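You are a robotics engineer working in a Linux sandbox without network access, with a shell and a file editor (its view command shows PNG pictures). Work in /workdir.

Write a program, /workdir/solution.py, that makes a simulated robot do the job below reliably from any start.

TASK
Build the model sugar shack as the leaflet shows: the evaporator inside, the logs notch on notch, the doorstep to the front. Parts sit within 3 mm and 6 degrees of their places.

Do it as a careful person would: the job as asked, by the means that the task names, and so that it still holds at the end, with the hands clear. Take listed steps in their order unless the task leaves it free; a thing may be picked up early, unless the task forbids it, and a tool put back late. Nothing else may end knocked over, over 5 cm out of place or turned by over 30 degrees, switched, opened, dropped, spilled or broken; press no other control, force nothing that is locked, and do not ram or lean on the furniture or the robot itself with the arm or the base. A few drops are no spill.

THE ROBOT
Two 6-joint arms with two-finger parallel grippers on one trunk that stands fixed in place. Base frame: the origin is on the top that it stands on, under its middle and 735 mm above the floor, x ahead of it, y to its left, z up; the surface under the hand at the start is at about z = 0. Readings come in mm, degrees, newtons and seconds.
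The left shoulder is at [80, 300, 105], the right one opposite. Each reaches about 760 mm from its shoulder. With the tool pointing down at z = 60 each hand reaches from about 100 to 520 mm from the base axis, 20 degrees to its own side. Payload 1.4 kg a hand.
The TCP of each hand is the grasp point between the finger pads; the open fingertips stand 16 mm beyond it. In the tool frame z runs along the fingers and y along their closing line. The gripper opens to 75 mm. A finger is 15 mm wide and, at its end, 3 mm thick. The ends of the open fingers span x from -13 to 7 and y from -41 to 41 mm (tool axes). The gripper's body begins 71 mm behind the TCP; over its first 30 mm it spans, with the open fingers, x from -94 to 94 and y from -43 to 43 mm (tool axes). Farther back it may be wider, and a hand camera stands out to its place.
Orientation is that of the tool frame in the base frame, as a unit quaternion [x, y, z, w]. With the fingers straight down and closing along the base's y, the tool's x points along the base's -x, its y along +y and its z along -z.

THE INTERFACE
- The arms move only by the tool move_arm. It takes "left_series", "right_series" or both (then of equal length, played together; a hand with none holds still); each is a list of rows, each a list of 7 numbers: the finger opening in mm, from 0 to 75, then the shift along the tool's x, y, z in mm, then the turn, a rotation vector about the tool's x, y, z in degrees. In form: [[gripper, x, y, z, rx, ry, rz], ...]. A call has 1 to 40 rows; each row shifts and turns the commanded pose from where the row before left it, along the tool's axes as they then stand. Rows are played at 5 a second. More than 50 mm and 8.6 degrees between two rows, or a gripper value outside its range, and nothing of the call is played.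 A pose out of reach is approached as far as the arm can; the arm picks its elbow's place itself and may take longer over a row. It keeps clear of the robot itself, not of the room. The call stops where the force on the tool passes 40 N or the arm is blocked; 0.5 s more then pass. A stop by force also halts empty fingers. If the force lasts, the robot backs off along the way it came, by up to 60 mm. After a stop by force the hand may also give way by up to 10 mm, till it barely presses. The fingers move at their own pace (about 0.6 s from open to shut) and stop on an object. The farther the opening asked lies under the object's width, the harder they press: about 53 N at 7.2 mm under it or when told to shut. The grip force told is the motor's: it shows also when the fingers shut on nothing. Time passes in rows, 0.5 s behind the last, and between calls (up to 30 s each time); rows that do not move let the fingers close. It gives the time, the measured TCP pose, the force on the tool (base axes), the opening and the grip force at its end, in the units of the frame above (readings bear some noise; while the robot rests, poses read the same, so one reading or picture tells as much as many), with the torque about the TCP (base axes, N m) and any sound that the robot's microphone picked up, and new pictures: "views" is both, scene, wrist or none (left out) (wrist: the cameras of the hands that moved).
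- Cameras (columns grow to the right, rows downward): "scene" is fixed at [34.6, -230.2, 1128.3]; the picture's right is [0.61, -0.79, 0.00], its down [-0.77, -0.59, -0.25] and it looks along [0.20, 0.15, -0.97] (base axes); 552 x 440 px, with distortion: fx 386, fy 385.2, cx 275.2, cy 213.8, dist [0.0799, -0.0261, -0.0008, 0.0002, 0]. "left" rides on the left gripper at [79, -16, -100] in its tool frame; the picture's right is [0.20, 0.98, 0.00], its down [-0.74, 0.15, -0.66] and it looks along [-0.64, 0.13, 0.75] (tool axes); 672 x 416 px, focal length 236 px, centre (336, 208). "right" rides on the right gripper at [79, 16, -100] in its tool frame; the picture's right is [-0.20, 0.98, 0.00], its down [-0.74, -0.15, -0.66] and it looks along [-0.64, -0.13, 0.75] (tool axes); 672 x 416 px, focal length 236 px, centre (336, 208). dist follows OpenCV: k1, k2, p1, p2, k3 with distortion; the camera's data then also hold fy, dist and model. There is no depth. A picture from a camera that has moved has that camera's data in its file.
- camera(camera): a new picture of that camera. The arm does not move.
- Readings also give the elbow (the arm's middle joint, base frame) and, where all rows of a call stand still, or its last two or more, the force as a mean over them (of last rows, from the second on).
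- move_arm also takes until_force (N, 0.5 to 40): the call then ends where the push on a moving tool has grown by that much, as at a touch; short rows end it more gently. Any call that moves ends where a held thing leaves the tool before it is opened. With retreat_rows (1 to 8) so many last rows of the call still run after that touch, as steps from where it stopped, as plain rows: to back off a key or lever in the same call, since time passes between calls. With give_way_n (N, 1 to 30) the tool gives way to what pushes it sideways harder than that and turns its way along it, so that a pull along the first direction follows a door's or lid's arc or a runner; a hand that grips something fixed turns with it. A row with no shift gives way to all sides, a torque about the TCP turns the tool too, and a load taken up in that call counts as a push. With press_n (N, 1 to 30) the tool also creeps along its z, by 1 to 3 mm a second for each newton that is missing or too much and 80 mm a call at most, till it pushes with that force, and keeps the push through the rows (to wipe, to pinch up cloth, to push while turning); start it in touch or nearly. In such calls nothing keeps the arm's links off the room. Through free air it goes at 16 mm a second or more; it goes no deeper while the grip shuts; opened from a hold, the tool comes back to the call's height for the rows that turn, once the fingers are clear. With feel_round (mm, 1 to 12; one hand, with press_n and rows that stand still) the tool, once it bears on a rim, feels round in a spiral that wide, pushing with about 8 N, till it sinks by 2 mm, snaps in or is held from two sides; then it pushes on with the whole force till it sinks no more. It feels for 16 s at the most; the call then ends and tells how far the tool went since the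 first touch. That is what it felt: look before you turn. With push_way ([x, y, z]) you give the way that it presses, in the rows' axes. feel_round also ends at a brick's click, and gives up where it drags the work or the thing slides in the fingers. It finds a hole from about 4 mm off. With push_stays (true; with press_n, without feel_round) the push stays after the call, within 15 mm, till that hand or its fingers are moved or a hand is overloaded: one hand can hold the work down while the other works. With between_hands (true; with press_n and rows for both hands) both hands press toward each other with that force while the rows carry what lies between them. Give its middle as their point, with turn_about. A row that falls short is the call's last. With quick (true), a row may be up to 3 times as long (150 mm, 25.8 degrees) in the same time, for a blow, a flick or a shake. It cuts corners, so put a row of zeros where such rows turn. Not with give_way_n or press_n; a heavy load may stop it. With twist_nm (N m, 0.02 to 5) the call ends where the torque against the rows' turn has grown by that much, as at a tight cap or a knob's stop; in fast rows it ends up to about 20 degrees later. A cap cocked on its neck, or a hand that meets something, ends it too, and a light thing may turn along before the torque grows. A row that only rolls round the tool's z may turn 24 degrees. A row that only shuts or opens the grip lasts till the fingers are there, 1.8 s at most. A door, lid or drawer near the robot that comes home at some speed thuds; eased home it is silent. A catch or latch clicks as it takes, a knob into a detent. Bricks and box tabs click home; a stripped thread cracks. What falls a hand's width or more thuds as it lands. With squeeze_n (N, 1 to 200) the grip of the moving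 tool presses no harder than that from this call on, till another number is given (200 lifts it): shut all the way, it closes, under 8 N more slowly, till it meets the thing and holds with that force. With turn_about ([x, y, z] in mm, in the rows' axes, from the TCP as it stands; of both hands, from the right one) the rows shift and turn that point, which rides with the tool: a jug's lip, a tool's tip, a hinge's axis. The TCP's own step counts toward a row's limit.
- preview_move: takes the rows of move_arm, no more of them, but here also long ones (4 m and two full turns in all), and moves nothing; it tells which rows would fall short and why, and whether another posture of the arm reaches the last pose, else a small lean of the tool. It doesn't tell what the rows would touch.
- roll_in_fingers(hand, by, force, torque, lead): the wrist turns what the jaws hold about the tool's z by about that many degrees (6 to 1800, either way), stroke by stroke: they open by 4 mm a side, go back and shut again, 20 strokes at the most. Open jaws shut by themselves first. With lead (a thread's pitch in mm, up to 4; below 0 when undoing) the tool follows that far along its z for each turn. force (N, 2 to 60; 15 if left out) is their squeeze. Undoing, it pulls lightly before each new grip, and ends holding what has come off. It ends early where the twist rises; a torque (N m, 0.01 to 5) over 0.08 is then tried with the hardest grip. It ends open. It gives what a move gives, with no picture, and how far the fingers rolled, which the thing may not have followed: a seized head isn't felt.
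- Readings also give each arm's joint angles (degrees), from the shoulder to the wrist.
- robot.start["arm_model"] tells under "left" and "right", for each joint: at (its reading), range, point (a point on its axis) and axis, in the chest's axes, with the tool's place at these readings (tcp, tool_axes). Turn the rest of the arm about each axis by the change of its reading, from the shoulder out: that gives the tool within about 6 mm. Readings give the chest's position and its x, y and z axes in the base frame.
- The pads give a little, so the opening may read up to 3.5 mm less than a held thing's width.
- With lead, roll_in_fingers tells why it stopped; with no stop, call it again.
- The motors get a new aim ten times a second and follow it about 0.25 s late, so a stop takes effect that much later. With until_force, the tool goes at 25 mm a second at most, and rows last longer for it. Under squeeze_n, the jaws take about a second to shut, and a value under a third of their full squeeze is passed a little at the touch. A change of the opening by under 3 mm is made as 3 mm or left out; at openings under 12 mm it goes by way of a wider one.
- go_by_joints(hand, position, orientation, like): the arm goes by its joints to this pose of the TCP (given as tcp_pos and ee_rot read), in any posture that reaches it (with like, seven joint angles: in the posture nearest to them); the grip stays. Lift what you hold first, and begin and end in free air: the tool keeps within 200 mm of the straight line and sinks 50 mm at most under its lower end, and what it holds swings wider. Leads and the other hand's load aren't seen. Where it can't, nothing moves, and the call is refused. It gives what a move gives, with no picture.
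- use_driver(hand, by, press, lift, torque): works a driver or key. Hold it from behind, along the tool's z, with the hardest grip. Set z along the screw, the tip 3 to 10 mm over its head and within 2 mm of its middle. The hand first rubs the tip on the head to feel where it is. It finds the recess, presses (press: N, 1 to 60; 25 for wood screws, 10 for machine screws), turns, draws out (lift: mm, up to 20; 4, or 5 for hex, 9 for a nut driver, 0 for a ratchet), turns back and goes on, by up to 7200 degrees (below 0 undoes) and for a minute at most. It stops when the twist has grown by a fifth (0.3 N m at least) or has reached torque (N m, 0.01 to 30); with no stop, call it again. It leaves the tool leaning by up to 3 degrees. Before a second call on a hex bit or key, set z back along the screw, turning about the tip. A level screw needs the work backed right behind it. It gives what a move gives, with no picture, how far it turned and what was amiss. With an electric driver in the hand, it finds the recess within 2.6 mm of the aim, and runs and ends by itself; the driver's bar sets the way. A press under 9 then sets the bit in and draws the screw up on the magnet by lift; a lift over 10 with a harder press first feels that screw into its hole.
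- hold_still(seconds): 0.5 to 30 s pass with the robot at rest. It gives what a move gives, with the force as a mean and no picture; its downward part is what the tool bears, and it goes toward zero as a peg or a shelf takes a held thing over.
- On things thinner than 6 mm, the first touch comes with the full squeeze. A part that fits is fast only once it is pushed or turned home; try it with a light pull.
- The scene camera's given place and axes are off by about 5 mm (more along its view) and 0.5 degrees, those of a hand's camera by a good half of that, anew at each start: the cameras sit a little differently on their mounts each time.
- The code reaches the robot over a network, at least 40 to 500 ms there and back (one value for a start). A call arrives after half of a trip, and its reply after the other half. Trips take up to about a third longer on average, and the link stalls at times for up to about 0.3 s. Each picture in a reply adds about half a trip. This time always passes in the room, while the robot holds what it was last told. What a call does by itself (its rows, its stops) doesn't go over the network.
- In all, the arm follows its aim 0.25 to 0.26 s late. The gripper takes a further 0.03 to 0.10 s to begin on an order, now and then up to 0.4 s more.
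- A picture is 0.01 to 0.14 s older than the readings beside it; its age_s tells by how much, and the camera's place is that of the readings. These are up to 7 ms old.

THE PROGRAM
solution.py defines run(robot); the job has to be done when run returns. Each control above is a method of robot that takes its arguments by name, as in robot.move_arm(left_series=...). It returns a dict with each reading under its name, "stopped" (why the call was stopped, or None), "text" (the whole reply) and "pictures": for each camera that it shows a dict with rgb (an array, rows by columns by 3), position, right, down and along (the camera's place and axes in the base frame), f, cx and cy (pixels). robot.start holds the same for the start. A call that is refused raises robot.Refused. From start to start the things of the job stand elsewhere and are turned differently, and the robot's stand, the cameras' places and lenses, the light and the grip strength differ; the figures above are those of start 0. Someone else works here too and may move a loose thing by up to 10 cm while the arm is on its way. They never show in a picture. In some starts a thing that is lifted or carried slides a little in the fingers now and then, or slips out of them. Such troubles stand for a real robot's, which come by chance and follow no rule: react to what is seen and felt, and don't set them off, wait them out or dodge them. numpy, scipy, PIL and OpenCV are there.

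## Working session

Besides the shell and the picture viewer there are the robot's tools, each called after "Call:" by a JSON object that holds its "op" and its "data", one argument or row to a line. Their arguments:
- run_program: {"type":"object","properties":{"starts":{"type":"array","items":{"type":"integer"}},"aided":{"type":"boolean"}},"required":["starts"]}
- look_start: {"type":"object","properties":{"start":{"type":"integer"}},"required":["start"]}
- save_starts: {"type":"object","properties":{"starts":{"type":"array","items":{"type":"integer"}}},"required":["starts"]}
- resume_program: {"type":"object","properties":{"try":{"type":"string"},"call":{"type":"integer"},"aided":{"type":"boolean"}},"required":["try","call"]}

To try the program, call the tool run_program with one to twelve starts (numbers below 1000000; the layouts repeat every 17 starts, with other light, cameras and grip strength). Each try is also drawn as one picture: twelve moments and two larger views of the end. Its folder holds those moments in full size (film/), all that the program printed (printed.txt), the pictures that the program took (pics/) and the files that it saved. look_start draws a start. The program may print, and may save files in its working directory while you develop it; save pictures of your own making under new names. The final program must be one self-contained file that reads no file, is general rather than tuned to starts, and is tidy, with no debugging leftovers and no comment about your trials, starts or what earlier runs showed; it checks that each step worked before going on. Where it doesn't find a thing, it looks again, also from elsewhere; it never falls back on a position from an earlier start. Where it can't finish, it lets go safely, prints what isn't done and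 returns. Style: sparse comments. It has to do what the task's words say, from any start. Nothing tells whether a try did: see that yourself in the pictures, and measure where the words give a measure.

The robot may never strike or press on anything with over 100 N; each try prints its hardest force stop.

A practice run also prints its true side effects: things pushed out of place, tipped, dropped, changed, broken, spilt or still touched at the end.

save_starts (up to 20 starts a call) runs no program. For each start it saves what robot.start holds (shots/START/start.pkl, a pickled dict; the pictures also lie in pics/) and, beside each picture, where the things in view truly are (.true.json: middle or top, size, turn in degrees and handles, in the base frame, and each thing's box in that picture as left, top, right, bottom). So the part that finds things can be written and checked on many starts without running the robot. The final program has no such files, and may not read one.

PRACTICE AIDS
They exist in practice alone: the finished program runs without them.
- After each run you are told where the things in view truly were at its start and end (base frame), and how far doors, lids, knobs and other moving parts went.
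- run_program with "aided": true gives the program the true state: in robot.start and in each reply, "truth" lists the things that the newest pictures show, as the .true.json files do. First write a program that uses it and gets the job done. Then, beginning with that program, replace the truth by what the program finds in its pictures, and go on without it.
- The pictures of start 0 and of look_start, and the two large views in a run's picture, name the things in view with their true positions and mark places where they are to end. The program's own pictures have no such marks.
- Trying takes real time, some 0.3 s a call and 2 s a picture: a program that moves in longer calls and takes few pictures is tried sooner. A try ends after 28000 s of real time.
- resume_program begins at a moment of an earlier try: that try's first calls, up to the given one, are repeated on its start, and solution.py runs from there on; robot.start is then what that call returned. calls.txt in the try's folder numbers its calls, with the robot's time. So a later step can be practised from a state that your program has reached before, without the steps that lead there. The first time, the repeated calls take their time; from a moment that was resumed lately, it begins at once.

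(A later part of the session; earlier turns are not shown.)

```bash
cd /workdir && cat src/e_arm.py src/f_plan.py
```

```text
# ---------------------------------------------------------------- the arms

FINGER_OUTLINE = [(15.1, -5.2, -.1, 2.9), (-11.3, -30.1, 1.1, 7.6), (-50, -61.9, 3, 23.7)]  # z, far x, inner, outer y
LINKS = [Shape([(lathe((38, -25), (38, length + 25), sides=8), 'white')]) for length in (264, 252, 90)]
STAND = Shape([(points, 'dark') for y in (-300, 300) for points in
               (box((22, 98), (y - 102, y + 102), (0, 5)), lathe((40, 0), (48, 70), (48, 150), sides=8) + (60, y, 0))]
              + [(lathe((56, 0), (56, 38), (38, 75)) - 10 * X, 'dark'),
                 (np.vstack([ring(22, 60, 8) - 10 * X, ring(60, 650, 8) - 130 * X]), 'dark')])
JOINT_FRICTION, FRICTION_PER_LOAD = np.array([.14, .4, .44, .34, .32, .29]), np.array([0, .03, 0, 0, 0, 0])
JOINT_DROOP = np.array([0, -.06, -.07, 0, 0, 0])
JOINT_SAG = np.array([0, .04, .04, .55, 1.1, 0])
JOINT_TOLERANCE = np.array([.04, .06, .07, .09, .11, .18])
WANDER = spread(.7, .2)


class Trouble(Exception):
    """Something did not go as planned."""


def taper(sections):
    return [np.vstack(pair) for pair in zip(sections, sections[1:])]


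def finger_shape(side):
    return Shape([(points, 'dark') for points in taper([box((far, 7), (0, side * thick), (z, z))[::2]
                                                        for z, far, thick in FINGER])])


def palm_shape(side):
    stalk = np.vstack([box((-20, -8), 9, (-126, -104)), box((66, 78), (-side * 8, -side * 24), (-124, -104))])
    return Shape([(points, 'dark') for points in
                  (box((-92, 3), 48, (-84, -66)), lathe((33, -84), (33, -185), sides=8) - 44 * X,
                   box((66, 101), (0, -side * 32), (-125, -90)), stalk)])


def finger_outline(opening):
    """The fingers as their own camera sees them, and the parts of the hand behind them."""
    fingers, roots = [], [box((-60, 12), 52, (-100, -63))]
    for s in (-1, 1):
        fingers += taper([box((far, 6.4), (s * (opening / 2 + inner), s * (opening / 2 + outer)), (z, z))[::2]
                          for z, far, inner, outer in FINGER_OUTLINE])
        roots.append(box((-62, 8), (s * (opening / 2 - 1), s * (opening / 2 + 28)), (-70, -44)))
    fingers, roots = (Shape([(points, 'dark') for points in solids]) for solids in (fingers, roots))
    fingers.sharp[:] = False
    return fingers, roots


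def read_pose(reply, side):
    return pose(reply[side + '_tcp_pos'], Rotation.from_quat(reply[side + '_ee_rot']).as_matrix())


class Chain:
    """An arm's nominal kinematics, for arrays of joint angles. In its plane, a place is height + 1j * radius."""

    def __init__(self, model, chest):
        self.used = np.array([low < high for low, high in model['range']])
        at, limits, point, axis = (np.array(model[k], float)[self.used] for k in ('at', 'range', 'point', 'axis'))
        self.mirror = -np.sign(axis[0, 2])
        at, self.limits, point = self.mirrored(at), np.sort(self.mirrored(limits.T).T), point + chest
        wrist = point[5] + axis[5] * (axis[5] @ (point[4] - point[5]))
        self.foot = point[0] * (1, 1, 0)
        self.tool = np.array(model['tool_axes']) @ (np.add(model['tcp'], chest) - wrist)
        flat = (np.vstack([point[1:4], wrist]) - self.foot) @ spin(2, -at[0]) @ (1j, 0, 1)
        self.shoulder = flat[0]
        self.links = np.diff(flat) * np.exp(-1j * np.radians(np.cumsum(at[1:4])))

    def mirrored(self, q):
        """Joint readings as angles of the chain, and the other way round."""
        return q * (self.mirror, 1, 1, 1, self.mirror, self.mirror) + (0, 0, 0, 0, 90 - 90 * self.mirror, 0)

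    def flat(self, q):
        links = self.links * np.exp(1j * np.radians(np.cumsum(q[..., 1:4], -1)))
        return self.shoulder + np.cumsum(np.concatenate([0 * links[..., :1], links], -1), -1)

    def bones(self, q):
        """Places of the shoulder, the elbow and the two wrist joints."""
        flat = self.flat(q)[..., None]
        return self.foot + spin(2, -q[..., :1])[..., 0] * flat.imag + Z * flat.real

    def forward(self, q):
        T = np.tile(SAME, q.shape[:-1] + (1, 1))
        T[..., :3, :3] = (spin(2, -q[..., 0]) @ spin(1, q[..., 1:4].sum(-1)) @ spin(0, 90 - q[..., 4])
                          @ spin(2, -q[..., 5]))
        T[..., :3, 3] = self.bones(q)[..., 3, :] + T[..., :3, :3] @ self.tool
        return T

    def inverse(self, T):
        wrist = T[..., :3, 3] - T[..., :3, :3] @ self.tool - self.foot
        swing = -np.arctan2(wrist[..., 1], wrist[..., 0])
        R = spin(2, np.degrees(swing)) @ T[..., :3, :3]
        pitch = np.arctan2(R[..., 0, 2], R[..., 2, 2]) % (2 * np.pi)
        upper, fore, hand = self.links
        span = wrist[..., 2] + 1j * np.hypot(wrist[..., 0], wrist[..., 1]) - self.shoulder - hand * np.exp(1j * pitch)
        bend = (abs(span) ** 2 - abs(upper) ** 2 - abs(fore) ** 2) / (2 * abs(upper * fore))
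        elbow = np.arccos(np.clip(bend, -1, 1)) - np.angle(fore / upper)
        shoulder = np.angle(span / (upper + fore * np.exp(1j * elbow)))
        return np.degrees(np.stack([swing, shoulder, elbow, pitch - shoulder - elbow,
                                    np.arccos(np.clip(-R[..., 1, 2], -1, 1)),
                                    np.arctan2(-R[..., 1, 0], R[..., 1, 1])], -1))

    def torques(self, q):
        """Roughly what the arm's weight puts on each joint, in N m."""
        radius = self.flat(q).imag / 1000
        pitch, lean = np.radians(q[..., 1:4].sum(-1)), np.radians(90 - q[..., 4])
        hand = .46 * np.sin(pitch) * np.cos(lean)
        arm = [(radius[..., j:] - radius[..., j:j + 1]) @ (4.4, 11.8, 7.4, 14.7)[j:] + hand for j in range(3)]
        return np.stack([0 * hand, *arm, -.46 * np.cos(pitch) * np.sin(lean), 0 * hand], -1)

    def leeway(self, q):
        """Degrees to the nearest joint limit or awkward posture."""
        limits = np.minimum(q - self.limits[:, 0], self.limits[:, 1] - q).min(-1)
        return np.minimum.reduce([limits, q[..., 2] - 18, 70 - abs(q[..., 4] - 90), (self.flat(q)[..., 3].imag - 70) / 4])


class Arm:
    """An arm with its hand and camera. Its joints have offsets, sag and play, which are learnt from pictures."""

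    def __init__(self, robot, side, belief):
        self.robot, self.side, self.sign = robot, side, 1 if side == 'left' else -1
        self.chain = Chain(robot.start['arm_model'][side], np.array(robot.start['chest position']))
        self.opening, self.held, self.held_width, self.pictures = 75., None, 0, 0
        self.parking = np.array([-70. * self.sign, -12, 62, 62, 90, 0])
        self.take(robot.start)
        self.aim, self.looked_at, self.push = self.q, self.q, np.zeros(6)
        self.foot = Frame(belief, None, SAME, spread((5, 5, 3), .6, pose(self.chain.foot)))
        self.flaws = np.r_[np.zeros(6), JOINT_SAG]
        belief.add(self, np.diag(np.r_[1, 1, 1, 1.8, 1.8, 2.5, 0, .05, .05, .2, .4, 0] ** 2))
        self.tool = Frame(belief, self, SAME, WANDER)
        mount = inv(read_pose(robot.start, side)) @ camera_pose(robot.start['pictures'][side])
        self.camera = Frame(belief, self.tool, mount, spread((1.8, 1.8, 3), .4))
        self.palm, self.fingers = palm_shape(self.sign), [finger_shape(s) for s in (-1, 1)]
        fingers = [np.vstack([skin[skin[:, 2] > -10] for skin in [finger.skin(3, 300)]] + [finger.skin(8, 90)])
                   for finger in self.fingers]
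        self.skin = np.vstack(fingers + [self.palm.skin(9, 350)])
        self.skin_side = np.repeat([-1, 1, 0], [len(fingers[0]), len(fingers[1]), len(self.skin) - len(np.vstack(fingers))])
        self.padding = np.clip(-self.skin[:, 2] / 20, 0, 3)

    def take(self, reply):
        """Joint angles from their readings, refined by the finer reading of the TCP."""
        q = self.chain.mirrored(np.array(reply[self.side + '_joint angles'])[self.chain.used])
        place = self.chain.forward(q)[:3, 3]
        J = (self.chain.forward(q + np.eye(6) / 100)[:, :3, 3] - place) * 100
        self.q = q + J @ np.linalg.solve(J.T @ J + 7 * np.eye(3), reply[self.side + '_tcp_pos'] - place)
        self.reply, self.width = reply, reply[self.side + '_opening']

    def correct(self, error):
        self.flaws = self.flaws + error

    def bent(self, q):
        return q + self.flaws[:6] + self.flaws[6:] * self.chain.torques(q)

    def placed(self):
        return self.foot.local @ self.chain.forward(self.bent(self.q))

    def jacobian(self):
        q = self.bent(self.q)
        T = self.chain.forward(q)
        turns = np.array([pose_twist(inv(T) @ moved) for moved in self.chain.forward(q + np.eye(6) / 100)]).T * 100
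        J = adjoint(inv(T)) @ self.foot.jacobian()
        J[:, self.slot] += np.c_[turns, turns * self.chain.torques(self.q)]
        return J

    def forward(self, q):
        return self.foot.local @ self.chain.forward(self.bent(q)) @ self.tool.local

    def inverse(self, T):
        q = goal = self.chain.inverse(inv(self.foot.local) @ T @ inv(self.tool.local))
        for _ in range(2):
            q = q + goal - self.bent(q)
        return q

    def wander(self):
        """What the model leaves unexplained is renewed as the joints move."""
        keep = .97 * np.exp(-np.linalg.norm(self.q - self.looked_at) / 45)
        self.tool.local = blend(SAME, self.tool.local, keep)
        self.tool.loosen(WANDER * (1 - keep ** 2), keep)
        self.looked_at = self.q

    def link_bodies(self, q=None):
        bones = carry(self.foot.local, self.chain.bones(self.bent(self.q if q is None else q)))
        return [(shape, pose(a) @ aligned(Z, b - a)) for shape, a, b in zip(LINKS, bones, bones[1:])]

    def hand_bodies(self):
        T = self.tool.placed()
        return [(self.palm, T)] + [(finger, T @ pose(s * self.width / 2 * Y)) for s, finger in zip((-1, 1), self.fingers)]

    def hand_points(self, opening):
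        return self.skin + self.skin_side[:, None] * opening / 2 * Y

    def clearance(self, q, obstacles, opening, load=np.zeros((0, 3)), most=25):
        """The room that the arm, the hand and points carried by it have in each posture."""
        bones = carry(self.foot.local, self.chain.bones(self.bent(q)))
        links = np.array([np.interp(np.linspace(.5, 3, 18), range(4), k) for k in np.eye(4)]).T @ bones
        hand = carry(self.forward(q), np.vstack([self.hand_points(opening), load]))
        radii = np.r_[self.padding, np.zeros(len(load)), np.full(links.shape[1], 40)]
        own = np.linalg.norm(hand[:, ::9, None] - links[:, None, :4], axis=3).min((1, 2)) - 45
        return np.minimum(obstacles.clearance(np.concatenate([hand, links], 1), radii, most), own)

    def check(self, reply, aim):
        """Take in the reply to a move, and make sure that the arm and its load have arrived."""
        self.take(reply)
        self.aim = aim
        distance, angle = gap(self.chain.forward(aim), self.chain.forward(self.q))
        if reply['stopped'] or distance > 35 or angle > 8:
            self.aim = self.q
            self.relax()
            raise Trouble(f"the {self.side} arm stopped: {reply['stopped'] or 'it fell short'}")
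        if self.held and self.width < self.held_width - 6:
            raise Trouble(f'the {self.held.kind.name} slipped out of the fingers')

    def send(self, aims, **options):
        """Command the joints through these angles, a row each."""
        for first in range(0, len(aims), 40):
            T = self.chain.forward(np.array([self.aim] + aims[first:first + 40]))
            steps = [pose_twist(inv(A) @ B) for A, B in zip(T, T[1:])]
            rows = [[float(v) for v in (self.opening, *step[:3], *np.degrees(step[3:]))] for step in steps]
            self.check(self.robot.move_arm(**{self.side + '_series': rows, 'views': 'none', **options}),
                       aims[first:first + 40][-1])

    def aim_at(self, aim):
        """Give the motors exactly these angles, close to where they stand."""
        T, like = self.chain.forward(aim), np.zeros(len(self.chain.used))
        like[self.chain.used] = self.chain.mirrored(aim)
        return self.robot.go_by_joints(hand=self.side, position=T[:3, 3].tolist(), like=like.tolist(),
                                       orientation=Rotation.from_matrix(T[:3, :3]).as_quat().tolist())

    def relax(self):
        self.aim = self.q + JOINT_DROOP
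        self.take(self.aim_at(self.aim))

    def travel(self, path, pace=38):
        aims = []
        for a, b in zip([self.aim] + list(path), path):
            T = self.chain.forward(np.linspace(a, b, 9))
            distance, angle = np.max([gap(A, B) for A, B in zip(T, T[1:])], 0) * 8
            aims += list(np.linspace(a, b, 2 + int(max(distance / pace, angle / 7.5, abs(b - a).max() / 9)))[1:])
        before = aims[-2] if len(aims) > 1 else self.aim
        self.send(aims[:-1] + [aims[-1] + (before - aims[-1]) * share for share in (.3, 0)])
        self.push[:] = 0
        self.nudge(path[-1])

    def nudge(self, goal):
        """One closed-loop step of the joints toward the goal, against their friction."""
        error, before = goal - self.q, self.q
        way = np.sign(error) * (abs(error) > JOINT_TOLERANCE)
        friction = JOINT_FRICTION + FRICTION_PER_LOAD * abs(self.chain.torques(goal)) + .2 * np.minimum(abs(error), 1.3)
        self.push *= self.push * way > 0
        aim = np.clip(goal + way * friction + self.push + JOINT_DROOP, *(self.chain.limits + (.2, -.2)).T)
        self.check(self.aim_at(aim), aim)
        stuck = (self.q - before) * way < .3 * abs(error)
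        self.push = np.clip(self.push + .12 * way, -.5, .5) * stuck

    def miss(self, T, thing=None):
        """How far the fingertips, or the corners of the held thing, are from where tool pose T would put them."""
        points = carry(thing.local, thing.kind.shape.corners) if thing else box(7, self.width / 2, (0, TIP))
        off = carry(self.tool.placed(), points) - carry(T, points)
        return np.linalg.norm(off * ((1, 1, .4) if thing else 1), axis=1).max()

    def settle(self, T, tolerance, tries, thing=None):
        for _ in range(tries):
            if self.miss(T, thing) > tolerance:
                self.nudge(self.inverse(T))

    def follow(self, tool, start, end):
        """Move along the poses tool(height), in steps that are the shorter the lower it is."""
        count = int(np.ceil(abs(np.log((end + 12) / (start + 12))) / .3))
        for height in np.geomspace(start + 12, end + 12, count + 1)[1:] - 12:
            self.nudge(self.inverse(tool(height)))

    def grip(self, opening):
        self.opening = float(np.clip(opening, 0, 75))
        self.send([self.aim] * 2)

    def picture(self):
        self.send([self.aim], views='wrist')
        self.wander()
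        self.pictures += 1
        return self.reply['pictures'][self.side]
# ---------------------------------------------------------------- planning moves

def postures_along(arm, path):
    lines = []
    for a, b in zip(path, path[1:]):
        lines.append(np.linspace(a, b, 2 + int(np.linalg.norm((b - a) * (9, 9, 7, 5, 4, 2)) / 16)))
    return np.vstack(lines)


def find_path(arm, goal, obstacles, rng, margin=20):
    """Joint angles to pass on the way to the goal, as low and direct as keeps the margin; None if there is no way."""
    start = arm.q
    load = carry(arm.held.local, arm.held.kind.skin) if arm.held else np.zeros((0, 3))
    opening = arm.width if arm.held else max(arm.width, arm.opening)
    ends = arm.clearance(np.array([start, goal]), obstacles, opening, load, margin)

    def free(path):
        q = postures_along(arm, path)
        if arm.chain.leeway(q).min() < min(1, arm.chain.leeway(start) - .1):
            return False
        places = arm.forward(q)[:, :3, 3]
        away = np.linalg.norm(places[:, None] - places[[0, -1]], axis=2)
        need = np.minimum((ends - 1 + .15 * away).min(1), margin - 1)
        return all((arm.clearance(q[k::4], obstacles, opening, load, margin) >= need[k::4]).all()
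                   for k in range(min(4, len(q))))

    def raised(q, degrees):
        return q + degrees * np.array([0, -1, -.15, 0, 0, 0])

    def lifted(q, mm):
        up = arm.inverse(shifted(arm.forward(q), mm * Z))
        return up if arm.chain.leeway(up) > 2 else raised(q, mm / 7)

    options = [[]]
    for low, high in ((25, 0), (40, 4), (50, 10), (60, 18), (60, 30)):
        a, b = lifted(start, low), lifted(goal, low)
        options += [[a, b], [a, raised((a + b) / 2, high + 4), b], [a, raised(a, high + 4), raised(b, high + 4), b]]
    for _ in range(60):
        a, b = lifted(start, rng.uniform(10, 70)), lifted(goal, rng.uniform(10, 70))
        middle = raised((a + b) / 2, rng.uniform(0, 40)) + rng.normal(0, 1, 6) * (15, 10, 20, 20, 15, 15)
        options.append([a + rng.normal(0, 2, 6), middle, b + rng.normal(0, 2, 6)])
    for via in options:
        if free([start] + via + [goal]):
            return via + [goal]
    return None


def viewpoints(arm, spots, rng, height):
    """Random postures with the hand above this height, and how well the camera sees each spot from them."""
    q = rng.uniform((-115, -50, 45, 20, 35, -112), (115, 40, 135, 82, 145, 112), (30000, 6))
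    T = arm.forward(q)
    camera = T @ arm.camera.local
    lowest = carry(T, arm.hand_points(75)[::25])[..., 2].min(1)
    good = (arm.chain.leeway(q) > 5) & (lowest > height) & (lowest < height + 130) & (camera[:, 2, 2] < -.6)
    q, camera = q[good][:1500], camera[good][:1500]
    rays = spots - camera[:, None, :3, 3]
    x, y, z = np.moveaxis(rays @ camera[:, :3, :3], 2, 0)
    beside_hand = (y < -.12 * z) | (abs(x + .1 * arm.sign * z) > .55 * z + .6 * y)
    in_view = (abs(x) < 1.25 * z) & (abs(y) < .76 * z) & beside_hand
    distance = np.linalg.norm(rays, axis=2)
    return q, in_view * np.minimum((rays[..., 2] / distance) ** 2 * ((height + 150) / distance) ** 2, .7)


TAKING, LEAVING = np.array([20, 15, 11]), np.array([18, 11, 6])  # how much wider than a part the fingers may stand
HEIGHTS = np.array([0, 5, 10, 16, 22, 29, 36, 44, 53, 63, 75, 90])


def way_out(tools):
    """The direction nearest to straight up in which open fingers slide off a part."""
    up = Z - tools[..., :3, 1] * tools[..., 2:3, 1]
    return up / (np.linalg.norm(up, axis=-1, keepdims=True) + 1e-9)


def way_in(heights, away):
    """Offsets of a carried part from its place: straight up, then aside as well."""
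    return np.multiply.outer(heights, Z) + np.multiply.outer(np.clip(np.subtract(heights, 14) * .7, 0, 10), away)


def reach_costs(arm, tools):
    """How awkward each tool pose is for the arm (inf if it is out of reach)."""
    costs = np.full(len(tools), np.inf)
    down = np.flatnonzero((tools[:, 2, 2] < -.15) & (abs(tools[:, 2, 1]) < .72))
    tools = tools[down]
    leeway = arm.chain.leeway(arm.inverse(np.array([tools, shifted(tools, 25 * way_out(tools))]))).min(0)
    cost = np.arccos(-tools[:, 2, 2].clip(-1, 1)) ** 2 + 3 * abs(tools[:, 2, 1]) + 1.5 * np.maximum(1 - leeway / 14, 0)
    costs[down] = np.where(leeway > 3.5, cost, np.inf)
    return costs


def free_height(rooms, clear, leeway):
    """Index of the first height from which the arm can travel freely, and the least room up to there."""
    free = np.flatnonzero((rooms > 8.5) & clear & (np.minimum.accumulate(leeway) > 2.5) & (HEIGHTS > 20))
    return (free[0], rooms[:free[0] + 1].min()) if len(free) else (0, 0)


def access(arm, kind, T, grasp, openings, obstacles, away=0 * Z):
    """How a hand gets to and from a part at T, empty and laden, with the most room."""
    tools, best = np.tile(T @ grasp, (len(HEIGHTS), 1, 1)), Fit(room=0, cost=np.inf)
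    if arm.clearance(arm.inverse(tools[:1]), obstacles, openings[-1], most=2)[0] < 1.5:
        return best
    laden = shifted(tools, way_in(HEIGHTS, away))
    q = arm.inverse(laden)
    lift, most = free_height(arm.clearance(q, obstacles, openings[-1] - 6, most=10),
                             obstacles.clearance(carry(laden @ inv(grasp), kind.skin), 0, 10) > 8.5, arm.chain.leeway(q))
    top = carry(T, kind.shape.corners)[:, 2].max()
    for way in [way_out(tools[0])] + [-tools[0, :3, 2]] * bool(tools[0, 2, 2] > -.9) if most > 1.5 else ():
        empty = shifted(tools, HEIGHTS[:, None] * way)
        q = arm.inverse(empty)
        for opening in np.minimum(openings, 75):
            points = carry(inv(T) @ empty, arm.hand_points(opening)).reshape(-1, 3)
            beside = (kind.shape.distance(points).reshape(len(HEIGHTS), -1) - arm.padding).min(1)
            rise, room = free_height(np.minimum(arm.clearance(q, obstacles, opening, most=10), beside),
                                     (empty[:, 2, 3] - TIP > top + 4) | (HEIGHTS > 50), arm.chain.leeway(q))
            room = min(room, most)
            if room > max(best.room + .2, 1.5):
                best = Fit(room=room, cost=2 * max(1 - room / 6, 0) ** 2, opening=opening, way=way,
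                           rise=HEIGHTS[rise], lift=HEIGHTS[lift])
            if room > min(beside.min() - .1, 6):
                break
        if best.room > 3:
            break
    return best


def best_grip(arms, kind, sources, goal, obstacles, away=0 * Z, limit=np.inf):
    """The best arm and grasp to carry one of the things (thing: pose) to the goal; None if there is none."""
    options, best, things, around = [], None, list(sources), cache(obstacles)
    for a, arm in enumerate(arms):
        picks = np.array([reach_costs(arm, T @ kind.grasps) + kind.costs for T in sources.values()])
        if picks.min() < limit:
            costs = picks[:, None] + [reach_costs(arm, goal @ S @ kind.grasps) for S in kind.symmetries]
            where = np.argwhere(costs < limit)
            options += [np.c_[costs[tuple(where.T)], np.full(len(where), a), where]]
    options = np.vstack(options or [np.zeros((0, 5))])

    @cache
    def picking(a, i, k):
        return access(arms[a], kind, sources[things[i]], kind.grasps[k], kind.widths[k] + TAKING,
                      around(arms[a], things[i]), away * (things[i].parent is not None)).cost

    @cache
    def putting(a, s, k):
        return access(arms[a], kind, goal @ kind.symmetries[s], kind.grasps[k], kind.widths[k] + LEAVING,
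                      around(arms[a], things[0] if len(things) == 1 else None), away).cost

    for cost, *indices in options[np.argsort(options[:, 0])[:5000]]:
        a, i, s, k = map(int, indices)
        if cost >= limit:
            break
        cost += putting(a, s, k)
        if cost < limit:
            cost += picking(a, i, k)
        if cost < limit:
            limit = cost - .1
            best = Fit(cost=cost, arm=arms[a], thing=things[i], grasp=kind.grasps[k], width=kind.widths[k])
    return best
```

```bash
cd /workdir && cat src/g_scene.py src/h_job.py
```

```text
# ---------------------------------------------------------------- what is where

def level_axes(T):
    """The table's axes, in the frame T."""
    return pose(axes=T[:3, :3].T)


def on_table(T, mm, degrees):
    """Covariance of a pose that is only free to slide and turn on the table."""
    return spread((mm, mm, .15), (.2, .2, degrees), level_axes(T))


def overlap(kind, T, other, U):
    near = np.linalg.norm(T[:3, 3] - U[:3, 3]) < kind.shape.size + other.shape.size
    return near and min(a.hull.distance(carry(V, b.middle + .7 * (b.skin[::3] - b.middle))).min()
                        for a, b, V in ((kind, other, inv(T) @ U), (other, kind, inv(U) @ T))) < -1


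class Thing(Frame):
    """A part that has been seen: on the table, in a hand or on the base."""

    def __init__(self, belief, kind):
        super().__init__(belief, None, SAME, WANDER)
        self.kind, self.evidence, self.closest, self.doubted, self.seen_in = kind, 0, 0, False, None

    def lay(self, T, mm=50, degrees=20):
        self.parent, self.local = None, self.kind.laid(T)
        self.loosen(on_table(self.local, mm, degrees), 0)


class Scene:
    def __init__(self, robot):
        self.robot, self.belief, self.rng = robot, Belief(), np.random.default_rng(1)
        self.arms = [Arm(robot, side, self.belief) for side in ('left', 'right')]
        self.overhead = Frame(self.belief, None, camera_pose(robot.start['pictures']['scene']), spread((5, 5, 8), .6))
        self.things, self.table_colours, self.outlines = [], {}, {}
        self.upset = set()

    def all_of(self, kind):
        return sorted((thing for thing in self.things if thing.kind is kind), key=lambda thing: -thing.evidence)

    def loose(self, kind):
        return [thing for thing in self.all_of(kind) if thing.parent is None]

    def missing(self):
        return [kind for kind in KINDS
                if sum(thing.evidence >= 2 and not thing.doubted for thing in self.all_of(kind)) < kind.count]

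    def group(self, thing):
        """The thing and what is built on it."""
        return [thing] + [other for other in self.things if other.parent is thing]

    def parts(self, thing):
        return [(member.kind, SAME if member is thing else member.local) for member in self.group(thing)]

    def forget(self, thing):
        if len(self.group(thing)) == 1:
            self.things.remove(thing)
            self.belief.remove(thing)

    def bodies(self, but=()):
        return [(thing.kind.shape, thing.placed()) for thing in self.things if thing not in but]

    def in_the_way(self, kind, T, but=()):
        return [thing for thing in self.things if thing not in but and overlap(kind, T, thing.kind, thing.placed())]

    def view(self, picture, camera):
        view = View(picture, camera, *self.table_colours.get(camera, ()))
        self.table_colours[camera] = [view.table_colour]
        return view

    def hand_outline(self, arm):
        width = round(arm.held_width if arm.held else arm.width)
        if width not in self.outlines:
            self.outlines[width] = finger_outline(width)
        return [(shape, inv(arm.camera.local)) for shape in self.outlines[width]]

    def hiders(self, view, but=()):
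        """All else that may be in a picture, in its camera's frame."""
        bodies, own = [(STAND, SAME)] + self.bodies(but), []
        for arm in self.arms:
            if arm.camera is view.camera:
                bodies += arm.link_bodies()[:1]
                own = self.hand_outline(arm)
            else:
                bodies += arm.link_bodies() + arm.hand_bodies()
        back = inv(view.camera.placed())
        return own + [(shape, back @ T) for shape, T in bodies]

    def calibrate(self, arm, picture):
        """Learn from the fingers how the camera sits on the hand."""
        (fingers, T), roots = self.hand_outline(arm)
        view = self.view(picture, arm.camera)
        fit = view.fit([(fingers, SAME)], T, self.belief.doubt(arm.tool.seen_from(arm.camera)[1]), [roots], 3)
        if fit and fit.match > .4:
            self.absorb(view, arm.tool, fit, spread(.15, .08))

    def absorb(self, view, frame, fit, noise):
        T, J = frame.seen_from(view.camera)
        softer = np.linalg.inv(np.eye(6) + fit.information @ noise)
        pull = fit.pull + fit.information @ pose_twist(inv(T) @ fit.frame)
        self.belief.update(J, softer @ fit.information, softer @ pull)

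    def learn(self, view, thing, fit):
        points = fit.edges['points']
        depth, span = np.median(points[:, 2]), np.linalg.norm(points.std(0)) * 3 + 5
        pixel = depth / view.focal[0]
        self.absorb(view, thing, fit, spread(np.array([.25, .25, .25 + .5 * depth / span]) * pixel,
                                             np.degrees(.5 * pixel / span), inv(fit.frame) @ pose(points.mean(0))))

    def confirm(self, view, thing, fit):
        self.learn(view, thing, fit)
        thing.evidence = min(max(thing.evidence, 0) + min(.8 * fit.share + fit.count / 200, 2), 5)
        thing.closest, thing.doubted, thing.seen_in = max(thing.closest, fit.area), False, view

    def match(self, view, thing, extra=spread(.5, .4)):
        """Fit a thing to the picture from where it is believed to be."""
        T, J = thing.seen_from(view.camera)
        return view.match(self.parts(thing), T, self.belief.doubt(J) + extra, self.hiders(view, self.group(thing)))

    def rematch(self, view, parts, T, hiders, closely=False):
        """The best fit of something on the table from a rough pose, or from one that looks nearly the same."""
        kind, camera = parts[0][0], view.camera.placed()

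        def loosely(T):
            doubt = self.belief.doubt(adjoint(inv(T)) @ view.camera.jacobian())
            return view.match(parts, T, doubt + on_table(camera @ T, 3 + kind.shape.size / 40, 8), hiders)

        fit = loosely(T)
        if fit is None or fit.match < .6 or fit.match > .96 and kind.count > 1 and not closely:
            return fit
        others = [loosely(fit.frame @ change) for change in kind.lookalikes[:None if closely else 4]]
        return max([fit] + [other for other in others if other and other.score > 1.02 * fit.score
                            and other.count > .8 * fit.count], key=lambda fit: fit.score)

    def track(self, view, thing, closely):
        fit = self.match(view, thing)
        if fit is None:
            return None
        if fit.share > .4 and (closely or fit.match < SURE):
            other = self.rematch(view, self.parts(thing), fit.frame, self.hiders(view, self.group(thing)), closely)
            margin = 1.03 if fit.area > .5 * thing.closest else 1.25
            if other and other.match > LIKELY and other.score > margin * fit.score and other.count > .8 * fit.count:
                T = view.camera.placed() @ other.frame
                if not self.in_the_way(thing.kind, T, self.group(thing)):
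                    thing.lay(T)
                    fit = other
        if fit.match > LIKELY:
            self.confirm(view, thing, fit)
        elif fit.share > .5 and fit.area > 120 and fit.match < .65:
            thing.evidence -= 1 if fit.colour > -.3 else 2.5
            thing.doubted = True
        return fit

    def discover(self, view, kinds, shaky):
        """Look for things in what the sure ones leave of the picture. Shaky ones yield to what fits better."""
        camera, found = view.camera.placed(), []
        hiders = self.hiders(view, [member for thing in shaky for member in self.group(thing)])
        uncovered = 1 - cv2.dilate(view.covered(hiders), np.ones((3, 3)))
        for kind in kinds:
            house = [thing for thing in self.loose(kind) if len(self.group(thing)) > 1]
            for rest in kind.rests if kind in self.upset else kind.rests[:1]:
                free = uncovered.copy()
                for T in view.guesses(kind, rest, free, self.rng):
                    fit = self.rematch(view, self.parts(*house) if house else [(kind, SAME)], inv(camera) @ T, hiders)
                    if fit and fit.match > LIKELY and fit.count > 25 and (fit.share > .5 or fit.count > 150):
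                        found.append((kind, fit, house))
                        free[view.covered([(kind.shape, fit.frame)]) > 0] = 0
        for kind, fit, house in sorted(found, key=lambda find: -find[1].merit):
            T = kind.laid(camera @ fit.frame)
            rivals = house + self.in_the_way(kind, T, self.group(*house) if house else ())
            if all(thing in shaky and shaky[thing].merit + .04 * fit.count < fit.merit for thing in rivals):
                thing = next((rival for rival in rivals if rival.kind is kind), None) or Thing(self.belief, kind)
                for rival in set(rivals) - {thing}:
                    self.forget(rival)
                self.things += [thing] * (thing not in self.things)
                shaky.pop(thing, None)
                thing.lay(T)
                self.confirm(view, thing, fit)

    def observe(self, picture, camera, kinds=(), focus=None):
        """Follow the known things in a picture, and look for new ones of the given kinds and for those amiss."""
        view, shaky = self.view(picture, camera), {}
        for kind in KINDS:
            for thing in self.loose(kind):
                fit = self.track(view, thing, thing is focus or bool(kinds) and kind.count == 1)
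                if fit and fit.match < SURE and fit.share > .5:
                    shaky[thing] = fit
        kinds = [kind for kind in KINDS if kind in kinds or any(thing.doubted for thing in self.loose(kind))]
        if kinds:
            self.discover(view, kinds, shaky)
        for thing in list(self.things):
            if thing.evidence < 0 or thing.doubted and thing.kind not in self.missing():
                self.forget(thing)
        return view

    def drop_surplus(self):
        for kind in set(KINDS) - set(self.missing()):
            for thing in self.all_of(kind)[kind.count:]:
                if thing.evidence < 2:
                    self.forget(thing)

    def hold(self, arm, thing, grip):
        """The pads have closed on a thing, which has come to lie flat between them."""
        axes, upright = inv(grip.grasp), grip.grasp
        thing.attach(arm.tool, spread((.25, 3, .25), (3, .3, 3), upright))
        thing.constrain(arm.tool, axes, spread((50, .25, 50), (.4, 90, .4), upright))
        arm.held, arm.held_width, thing.first_look = thing, grip.width, None

    def follow_held(self, view, arm):
        thing = arm.held
        fit = self.match(view, thing, spread((3, .3, 3), (.4, 4, .4), inv(thing.local)))
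        if fit is None or fit.match < .6:
            return
        if thing.first_look is None:
            self.learn(view, thing, fit)
            thing.first_look = fit.frame

    def release(self, arm, frame, seat):
        thing, arm.held = arm.held, None
        if frame:
            thing.parent, thing.local = frame, seat
            thing.loosen(spread(.5, .5), 0)
        else:
            thing.lay(thing.placed(), 2, 3)

    def check_seat(self, view, thing):
        fit = self.match(view, thing, spread(2, 3, pose(thing.kind.middle)))
        return True
# ---------------------------------------------------------------- the job

SPOTS = np.array([(x, y, 15) for x in range(0, 701, 30) for y in range(-690, 691, 30)
                  if 60 < np.hypot(x - 60, abs(y) - 300) < 660], float)
UNSEEN = Shape([(np.vstack([box((530, 900), 700, (0, 1)), box((680, 900), 700, (280, 281))]), 'any'),
                (box((-300, 900), 900, (0, 150)), 'any')])


class Builder:
    def __init__(self, robot):
        self.robot, self.scene, self.steps = robot, Scene(robot), leaflet_steps()
        self.arms, self.rng = self.scene.arms, self.scene.rng
        self.hints = [np.array([300, 0, 0])]

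    @property
    def base(self):
        return self.scene.all_of(BASE)[0]

    def other(self, arm):
        return self.arms[self.arms[0] is arm]

    def obstacles(self, arm, but=None):
        """What the arm has to keep clear of while the other one is parked."""
        other = self.other(arm)
        return Obstacles([(STAND, SAME)] + self.scene.bodies([but]) + other.link_bodies(other.parking))

    def move(self, arm, goal, unseen=()):
        other = self.other(arm)
        bodies = [(STAND, SAME), *unseen] + self.scene.bodies([arm.held]) + other.link_bodies() + other.hand_bodies()
        path = find_path(arm, goal, Obstacles(bodies), self.rng)
        if path is None:
            raise Trouble(f'the {arm.side} arm finds no free way')
        arm.travel(path)

    def park(self, arm, unseen=()):
        if abs(arm.q - arm.parking).max() > 4:
            self.move(arm, arm.parking, unseen)

    def go(self, arm, goal, opening=None, unseen=()):
        self.park(self.other(arm), unseen)
        arm.opening = min(arm.opening, opening or 75)
        self.move(arm, goal, unseen)
        if opening and opening > arm.opening:
            arm.grip(opening)

    def look(self, arm, kinds=(), focus=None):
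        view = self.scene.observe(arm.picture(), arm.camera, kinds, focus)
        if arm.held:
            self.scene.follow_held(view, arm)
        return view

    def begin(self):
        pictures = self.robot.start['pictures']
        for arm in self.arms:
            self.scene.calibrate(arm, pictures[arm.side])
        self.scene.observe(pictures['scene'], self.scene.overhead, [LEAFLET])
        for arm in self.arms:
            self.scene.observe(pictures[arm.side], arm.camera, KINDS)
            arm.travel([arm.q - (0, 20, 0, 0, 0, 0)])

    def search(self, kinds, arms):
        """Look over the table from above, and again from other places, till these kinds are complete."""
        unseen = [(UNSEEN, SAME)]
        for attempt in range(4):
            need = np.ones(len(SPOTS))
            for arm in arms:
                postures, sights = viewpoints(arm, SPOTS, self.rng, 180)
                clear = arm.clearance(postures, Obstacles([(STAND, SAME)] + unseen + self.scene.bodies()), 75) > 20
                for _ in range(12):
                    missing = set(kinds) & set(self.scene.missing())
                    if not missing and arm.pictures >= 4:
                        break
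                    hints = self.hints + [thing.placed()[:3, 3] for kind in missing for thing in self.scene.loose(kind)
                                          if thing.evidence < 2 or thing.doubted]
                    near = np.exp(-(np.linalg.norm(SPOTS[:, None] - hints, axis=2).min(1) / 110) ** 2)
                    gains = clear * (np.minimum(sights, need) @ ((SPOTS[:, 1] * arm.sign > -100) + 8 * near))
                    best = (gains / (250 + np.linalg.norm(postures - arm.q, axis=1))).argmax()
                    if gains[best] < 22 and arm.pictures >= 4:
                        break
                    clear[best] = False
                    try:
                        self.go(arm, postures[best], 75, unseen)
                    except Trouble:
                        continue
                    self.look(arm, missing)
                    need = np.maximum(need - sights[best], 0)
            if not set(kinds) & set(self.scene.missing()):
                break
            self.scene.upset |= set(kinds) if attempt else set()
        self.scene.drop_surplus()

    def free_spots(self, thing, count):
        """Upright poses for a thing on bare table between the arms."""
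        others = Obstacles([(STAND, SAME)] + self.scene.bodies([thing]))
        for _ in range(count * 10):
            T = pose((self.rng.uniform(120, 480), self.rng.uniform(-330, 330), 0)) @ turn(Z, self.rng.uniform(0, 360))
            T = T @ thing.kind.rests[0]
            if others.clearance(carry(T, thing.kind.skin)[None], 0, 22, table=False)[0] > 21:
                count -= 1
                yield T
            if not count:
                break

    def plan(self, step):
        """A grip that brings a part to its place, or else to a spot on the table from where one does."""
        kind, base = step.kind, self.base.placed()
        things = [step.thing] if step.thing else [thing for thing in self.scene.loose(kind) if not thing.doubted]
        sources, goal, away = {thing: thing.placed() for thing in things}, base @ step.seat, base[:3, :3] @ step.away
        best = best_grip(self.arms, kind, sources, goal, self.obstacles, away)
        if best:
            best.spot = None
            if best.cost < 2.2:
                return best
        thing = best.thing if best else things[self.rng.integers(len(things))]
        limit = best.cost - 1 if best else 12
        for spot in self.free_spots(thing, 60):
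            first = best_grip(self.arms, kind, {thing: sources[thing]}, spot, self.obstacles, limit=limit)
            second = first and best_grip(self.arms, kind, {thing: spot}, goal, self.obstacles, away, limit - .5 * first.cost)
            if second and second.cost + .5 * first.cost < limit:
                best, limit = first, second.cost + .5 * first.cost - .2
                best.spot = spot
        if best is None:
            raise Trouble(f'no hand can bring the {kind.name} to its place')
        return best

    def take(self, grip, away):
        arm, thing, kind = grip.arm, grip.thing, grip.thing.kind

        def tool(height):
            return shifted(thing.placed() @ grip.grasp, height * way.way)

        for attempt in range(4):
            way = access(arm, kind, thing.placed(), grip.grasp, grip.width + TAKING, self.obstacles(arm, thing), away)
            if not way.room or attempt == 3:
                raise Trouble(f'the {kind.name} does not lie as planned')
            if attempt and arm.miss(tool(way.rise)) < 15:
                break
            self.go(arm, arm.inverse(tool(way.rise)), way.opening)
            view = self.look(arm, focus=thing)
            if thing.seen_in is not view:
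                thing.doubted = True
                raise Trouble(f'the {kind.name} is not where it was')
        if abs(arm.opening - way.opening) > 2:
            arm.grip(way.opening)
        arm.settle(tool(way.rise), 2.5, 3)
        arm.follow(tool, way.rise, 2)
        arm.settle(tool(0), 1.3, 4)
        arm.grip(grip.width - 10)
        if not -4.5 < arm.width - grip.width < 2:
            arm.grip(way.opening)
            arm.follow(tool, 0, way.rise)
            thing.doubted = True
            raise Trouble(f'the fingers missed the {kind.name}')
        self.scene.hold(arm, thing, grip)
        start = arm.tool.placed()
        arm.follow(lambda height: shifted(start, way_in(height, away)), 0, way.lift)
        self.look(arm)

    def put(self, arm, frame, seat, depth, away=0 * Z):
        """Lower the held part into a seat on a frame (None for the table) and let it go."""
        thing, kind = arm.held, arm.held.kind

        def place(S):
            return (frame.placed() if frame else SAME) @ seat @ S

        def tool(height):
            return shifted(place(S), way_in(height, away)) @ inv(thing.local)

        for attempt in range(4):
            grasp, obstacles = inv(thing.local), self.obstacles(arm, thing)
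            costs = reach_costs(arm, place(kind.symmetries) @ grasp)
            ways = [(access(arm, kind, place(S), grasp, arm.held_width + LEAVING, obstacles, away), S, cost)
                    for S, cost in zip(kind.symmetries, costs) if cost < np.inf]
            way, S, _ = min(ways, key=lambda way: way[0].cost + way[2], default=(None, None, None))
            if not way or not way.room or attempt == 3:
                raise Trouble(f'the {kind.name} cannot be put down as it is held')
            if attempt and arm.miss(tool(way.lift)) < 15:
                break
            self.go(arm, arm.inverse(tool(way.lift)))
            self.look(arm)
        arm.settle(tool(way.lift), 2, 3)
        gate = depth + 3
        arm.follow(tool, way.lift, gate + 3)
        for attempt in range(4):
            if frame:
                self.look(arm)
                arm.settle(tool(gate + 1.5), .8, 2, thing)
                arm.settle(tool(gate), .45, 6, thing)
            if self.lower(arm, tool, gate) or not frame:
                break
            arm.follow(tool, depth, gate + 3)
        else:
            arm.follow(tool, gate + 3, way.lift)
            raise Trouble(f'the {kind.name} does not go into its place')
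        arm.relax()
        arm.grip(way.opening)
        self.scene.release(arm, frame, seat @ S)
        start = arm.tool.placed()
        arm.follow(lambda height: shifted(start, height * way.way), 0, way.rise)
        return self.look(arm)

    def lower(self, arm, tool, gate):
        """Let the held part down in short steps; False if it is held up on the way."""
        def height():
            return (arm.tool.placed() - tool(0))[2, 3]

        for goal in np.r_[np.arange(gate - 2, .5, -2), 0, -.7]:
            arm.nudge(arm.inverse(tool(goal)))
            if height() > goal + 2.5:
                arm.nudge(arm.inverse(tool(goal)))
                if height() > goal + 2.5:
                    break
        return height() < 2

    def build(self, step):
        arm = next((arm for arm in self.arms if arm.held), None)
        away, spot = self.base.placed()[:3, :3] @ step.away, None
        if arm is None:
            grip = self.plan(step)
            arm, spot = grip.arm, grip.spot
            self.take(grip, away * (grip.thing.parent is not None))
            step.thing = grip.thing
        if spot is None:
            view = self.put(arm, self.base, step.seat, step.depth, away)
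            return self.scene.check_seat(view, step.thing)
        self.put(arm, None, spot, 0)
        return False

    def run(self):
        self.begin()
        self.search(KINDS, self.arms[::-1])
        for step in self.steps:
            for attempt in range(4):
                try:
                    if self.build(step):
                        break
                except Trouble as trouble:
                    print(trouble)
            else:
                return
        for arm in self.arms:
            self.park(arm)


def run(robot):
    Builder(robot).run()
```

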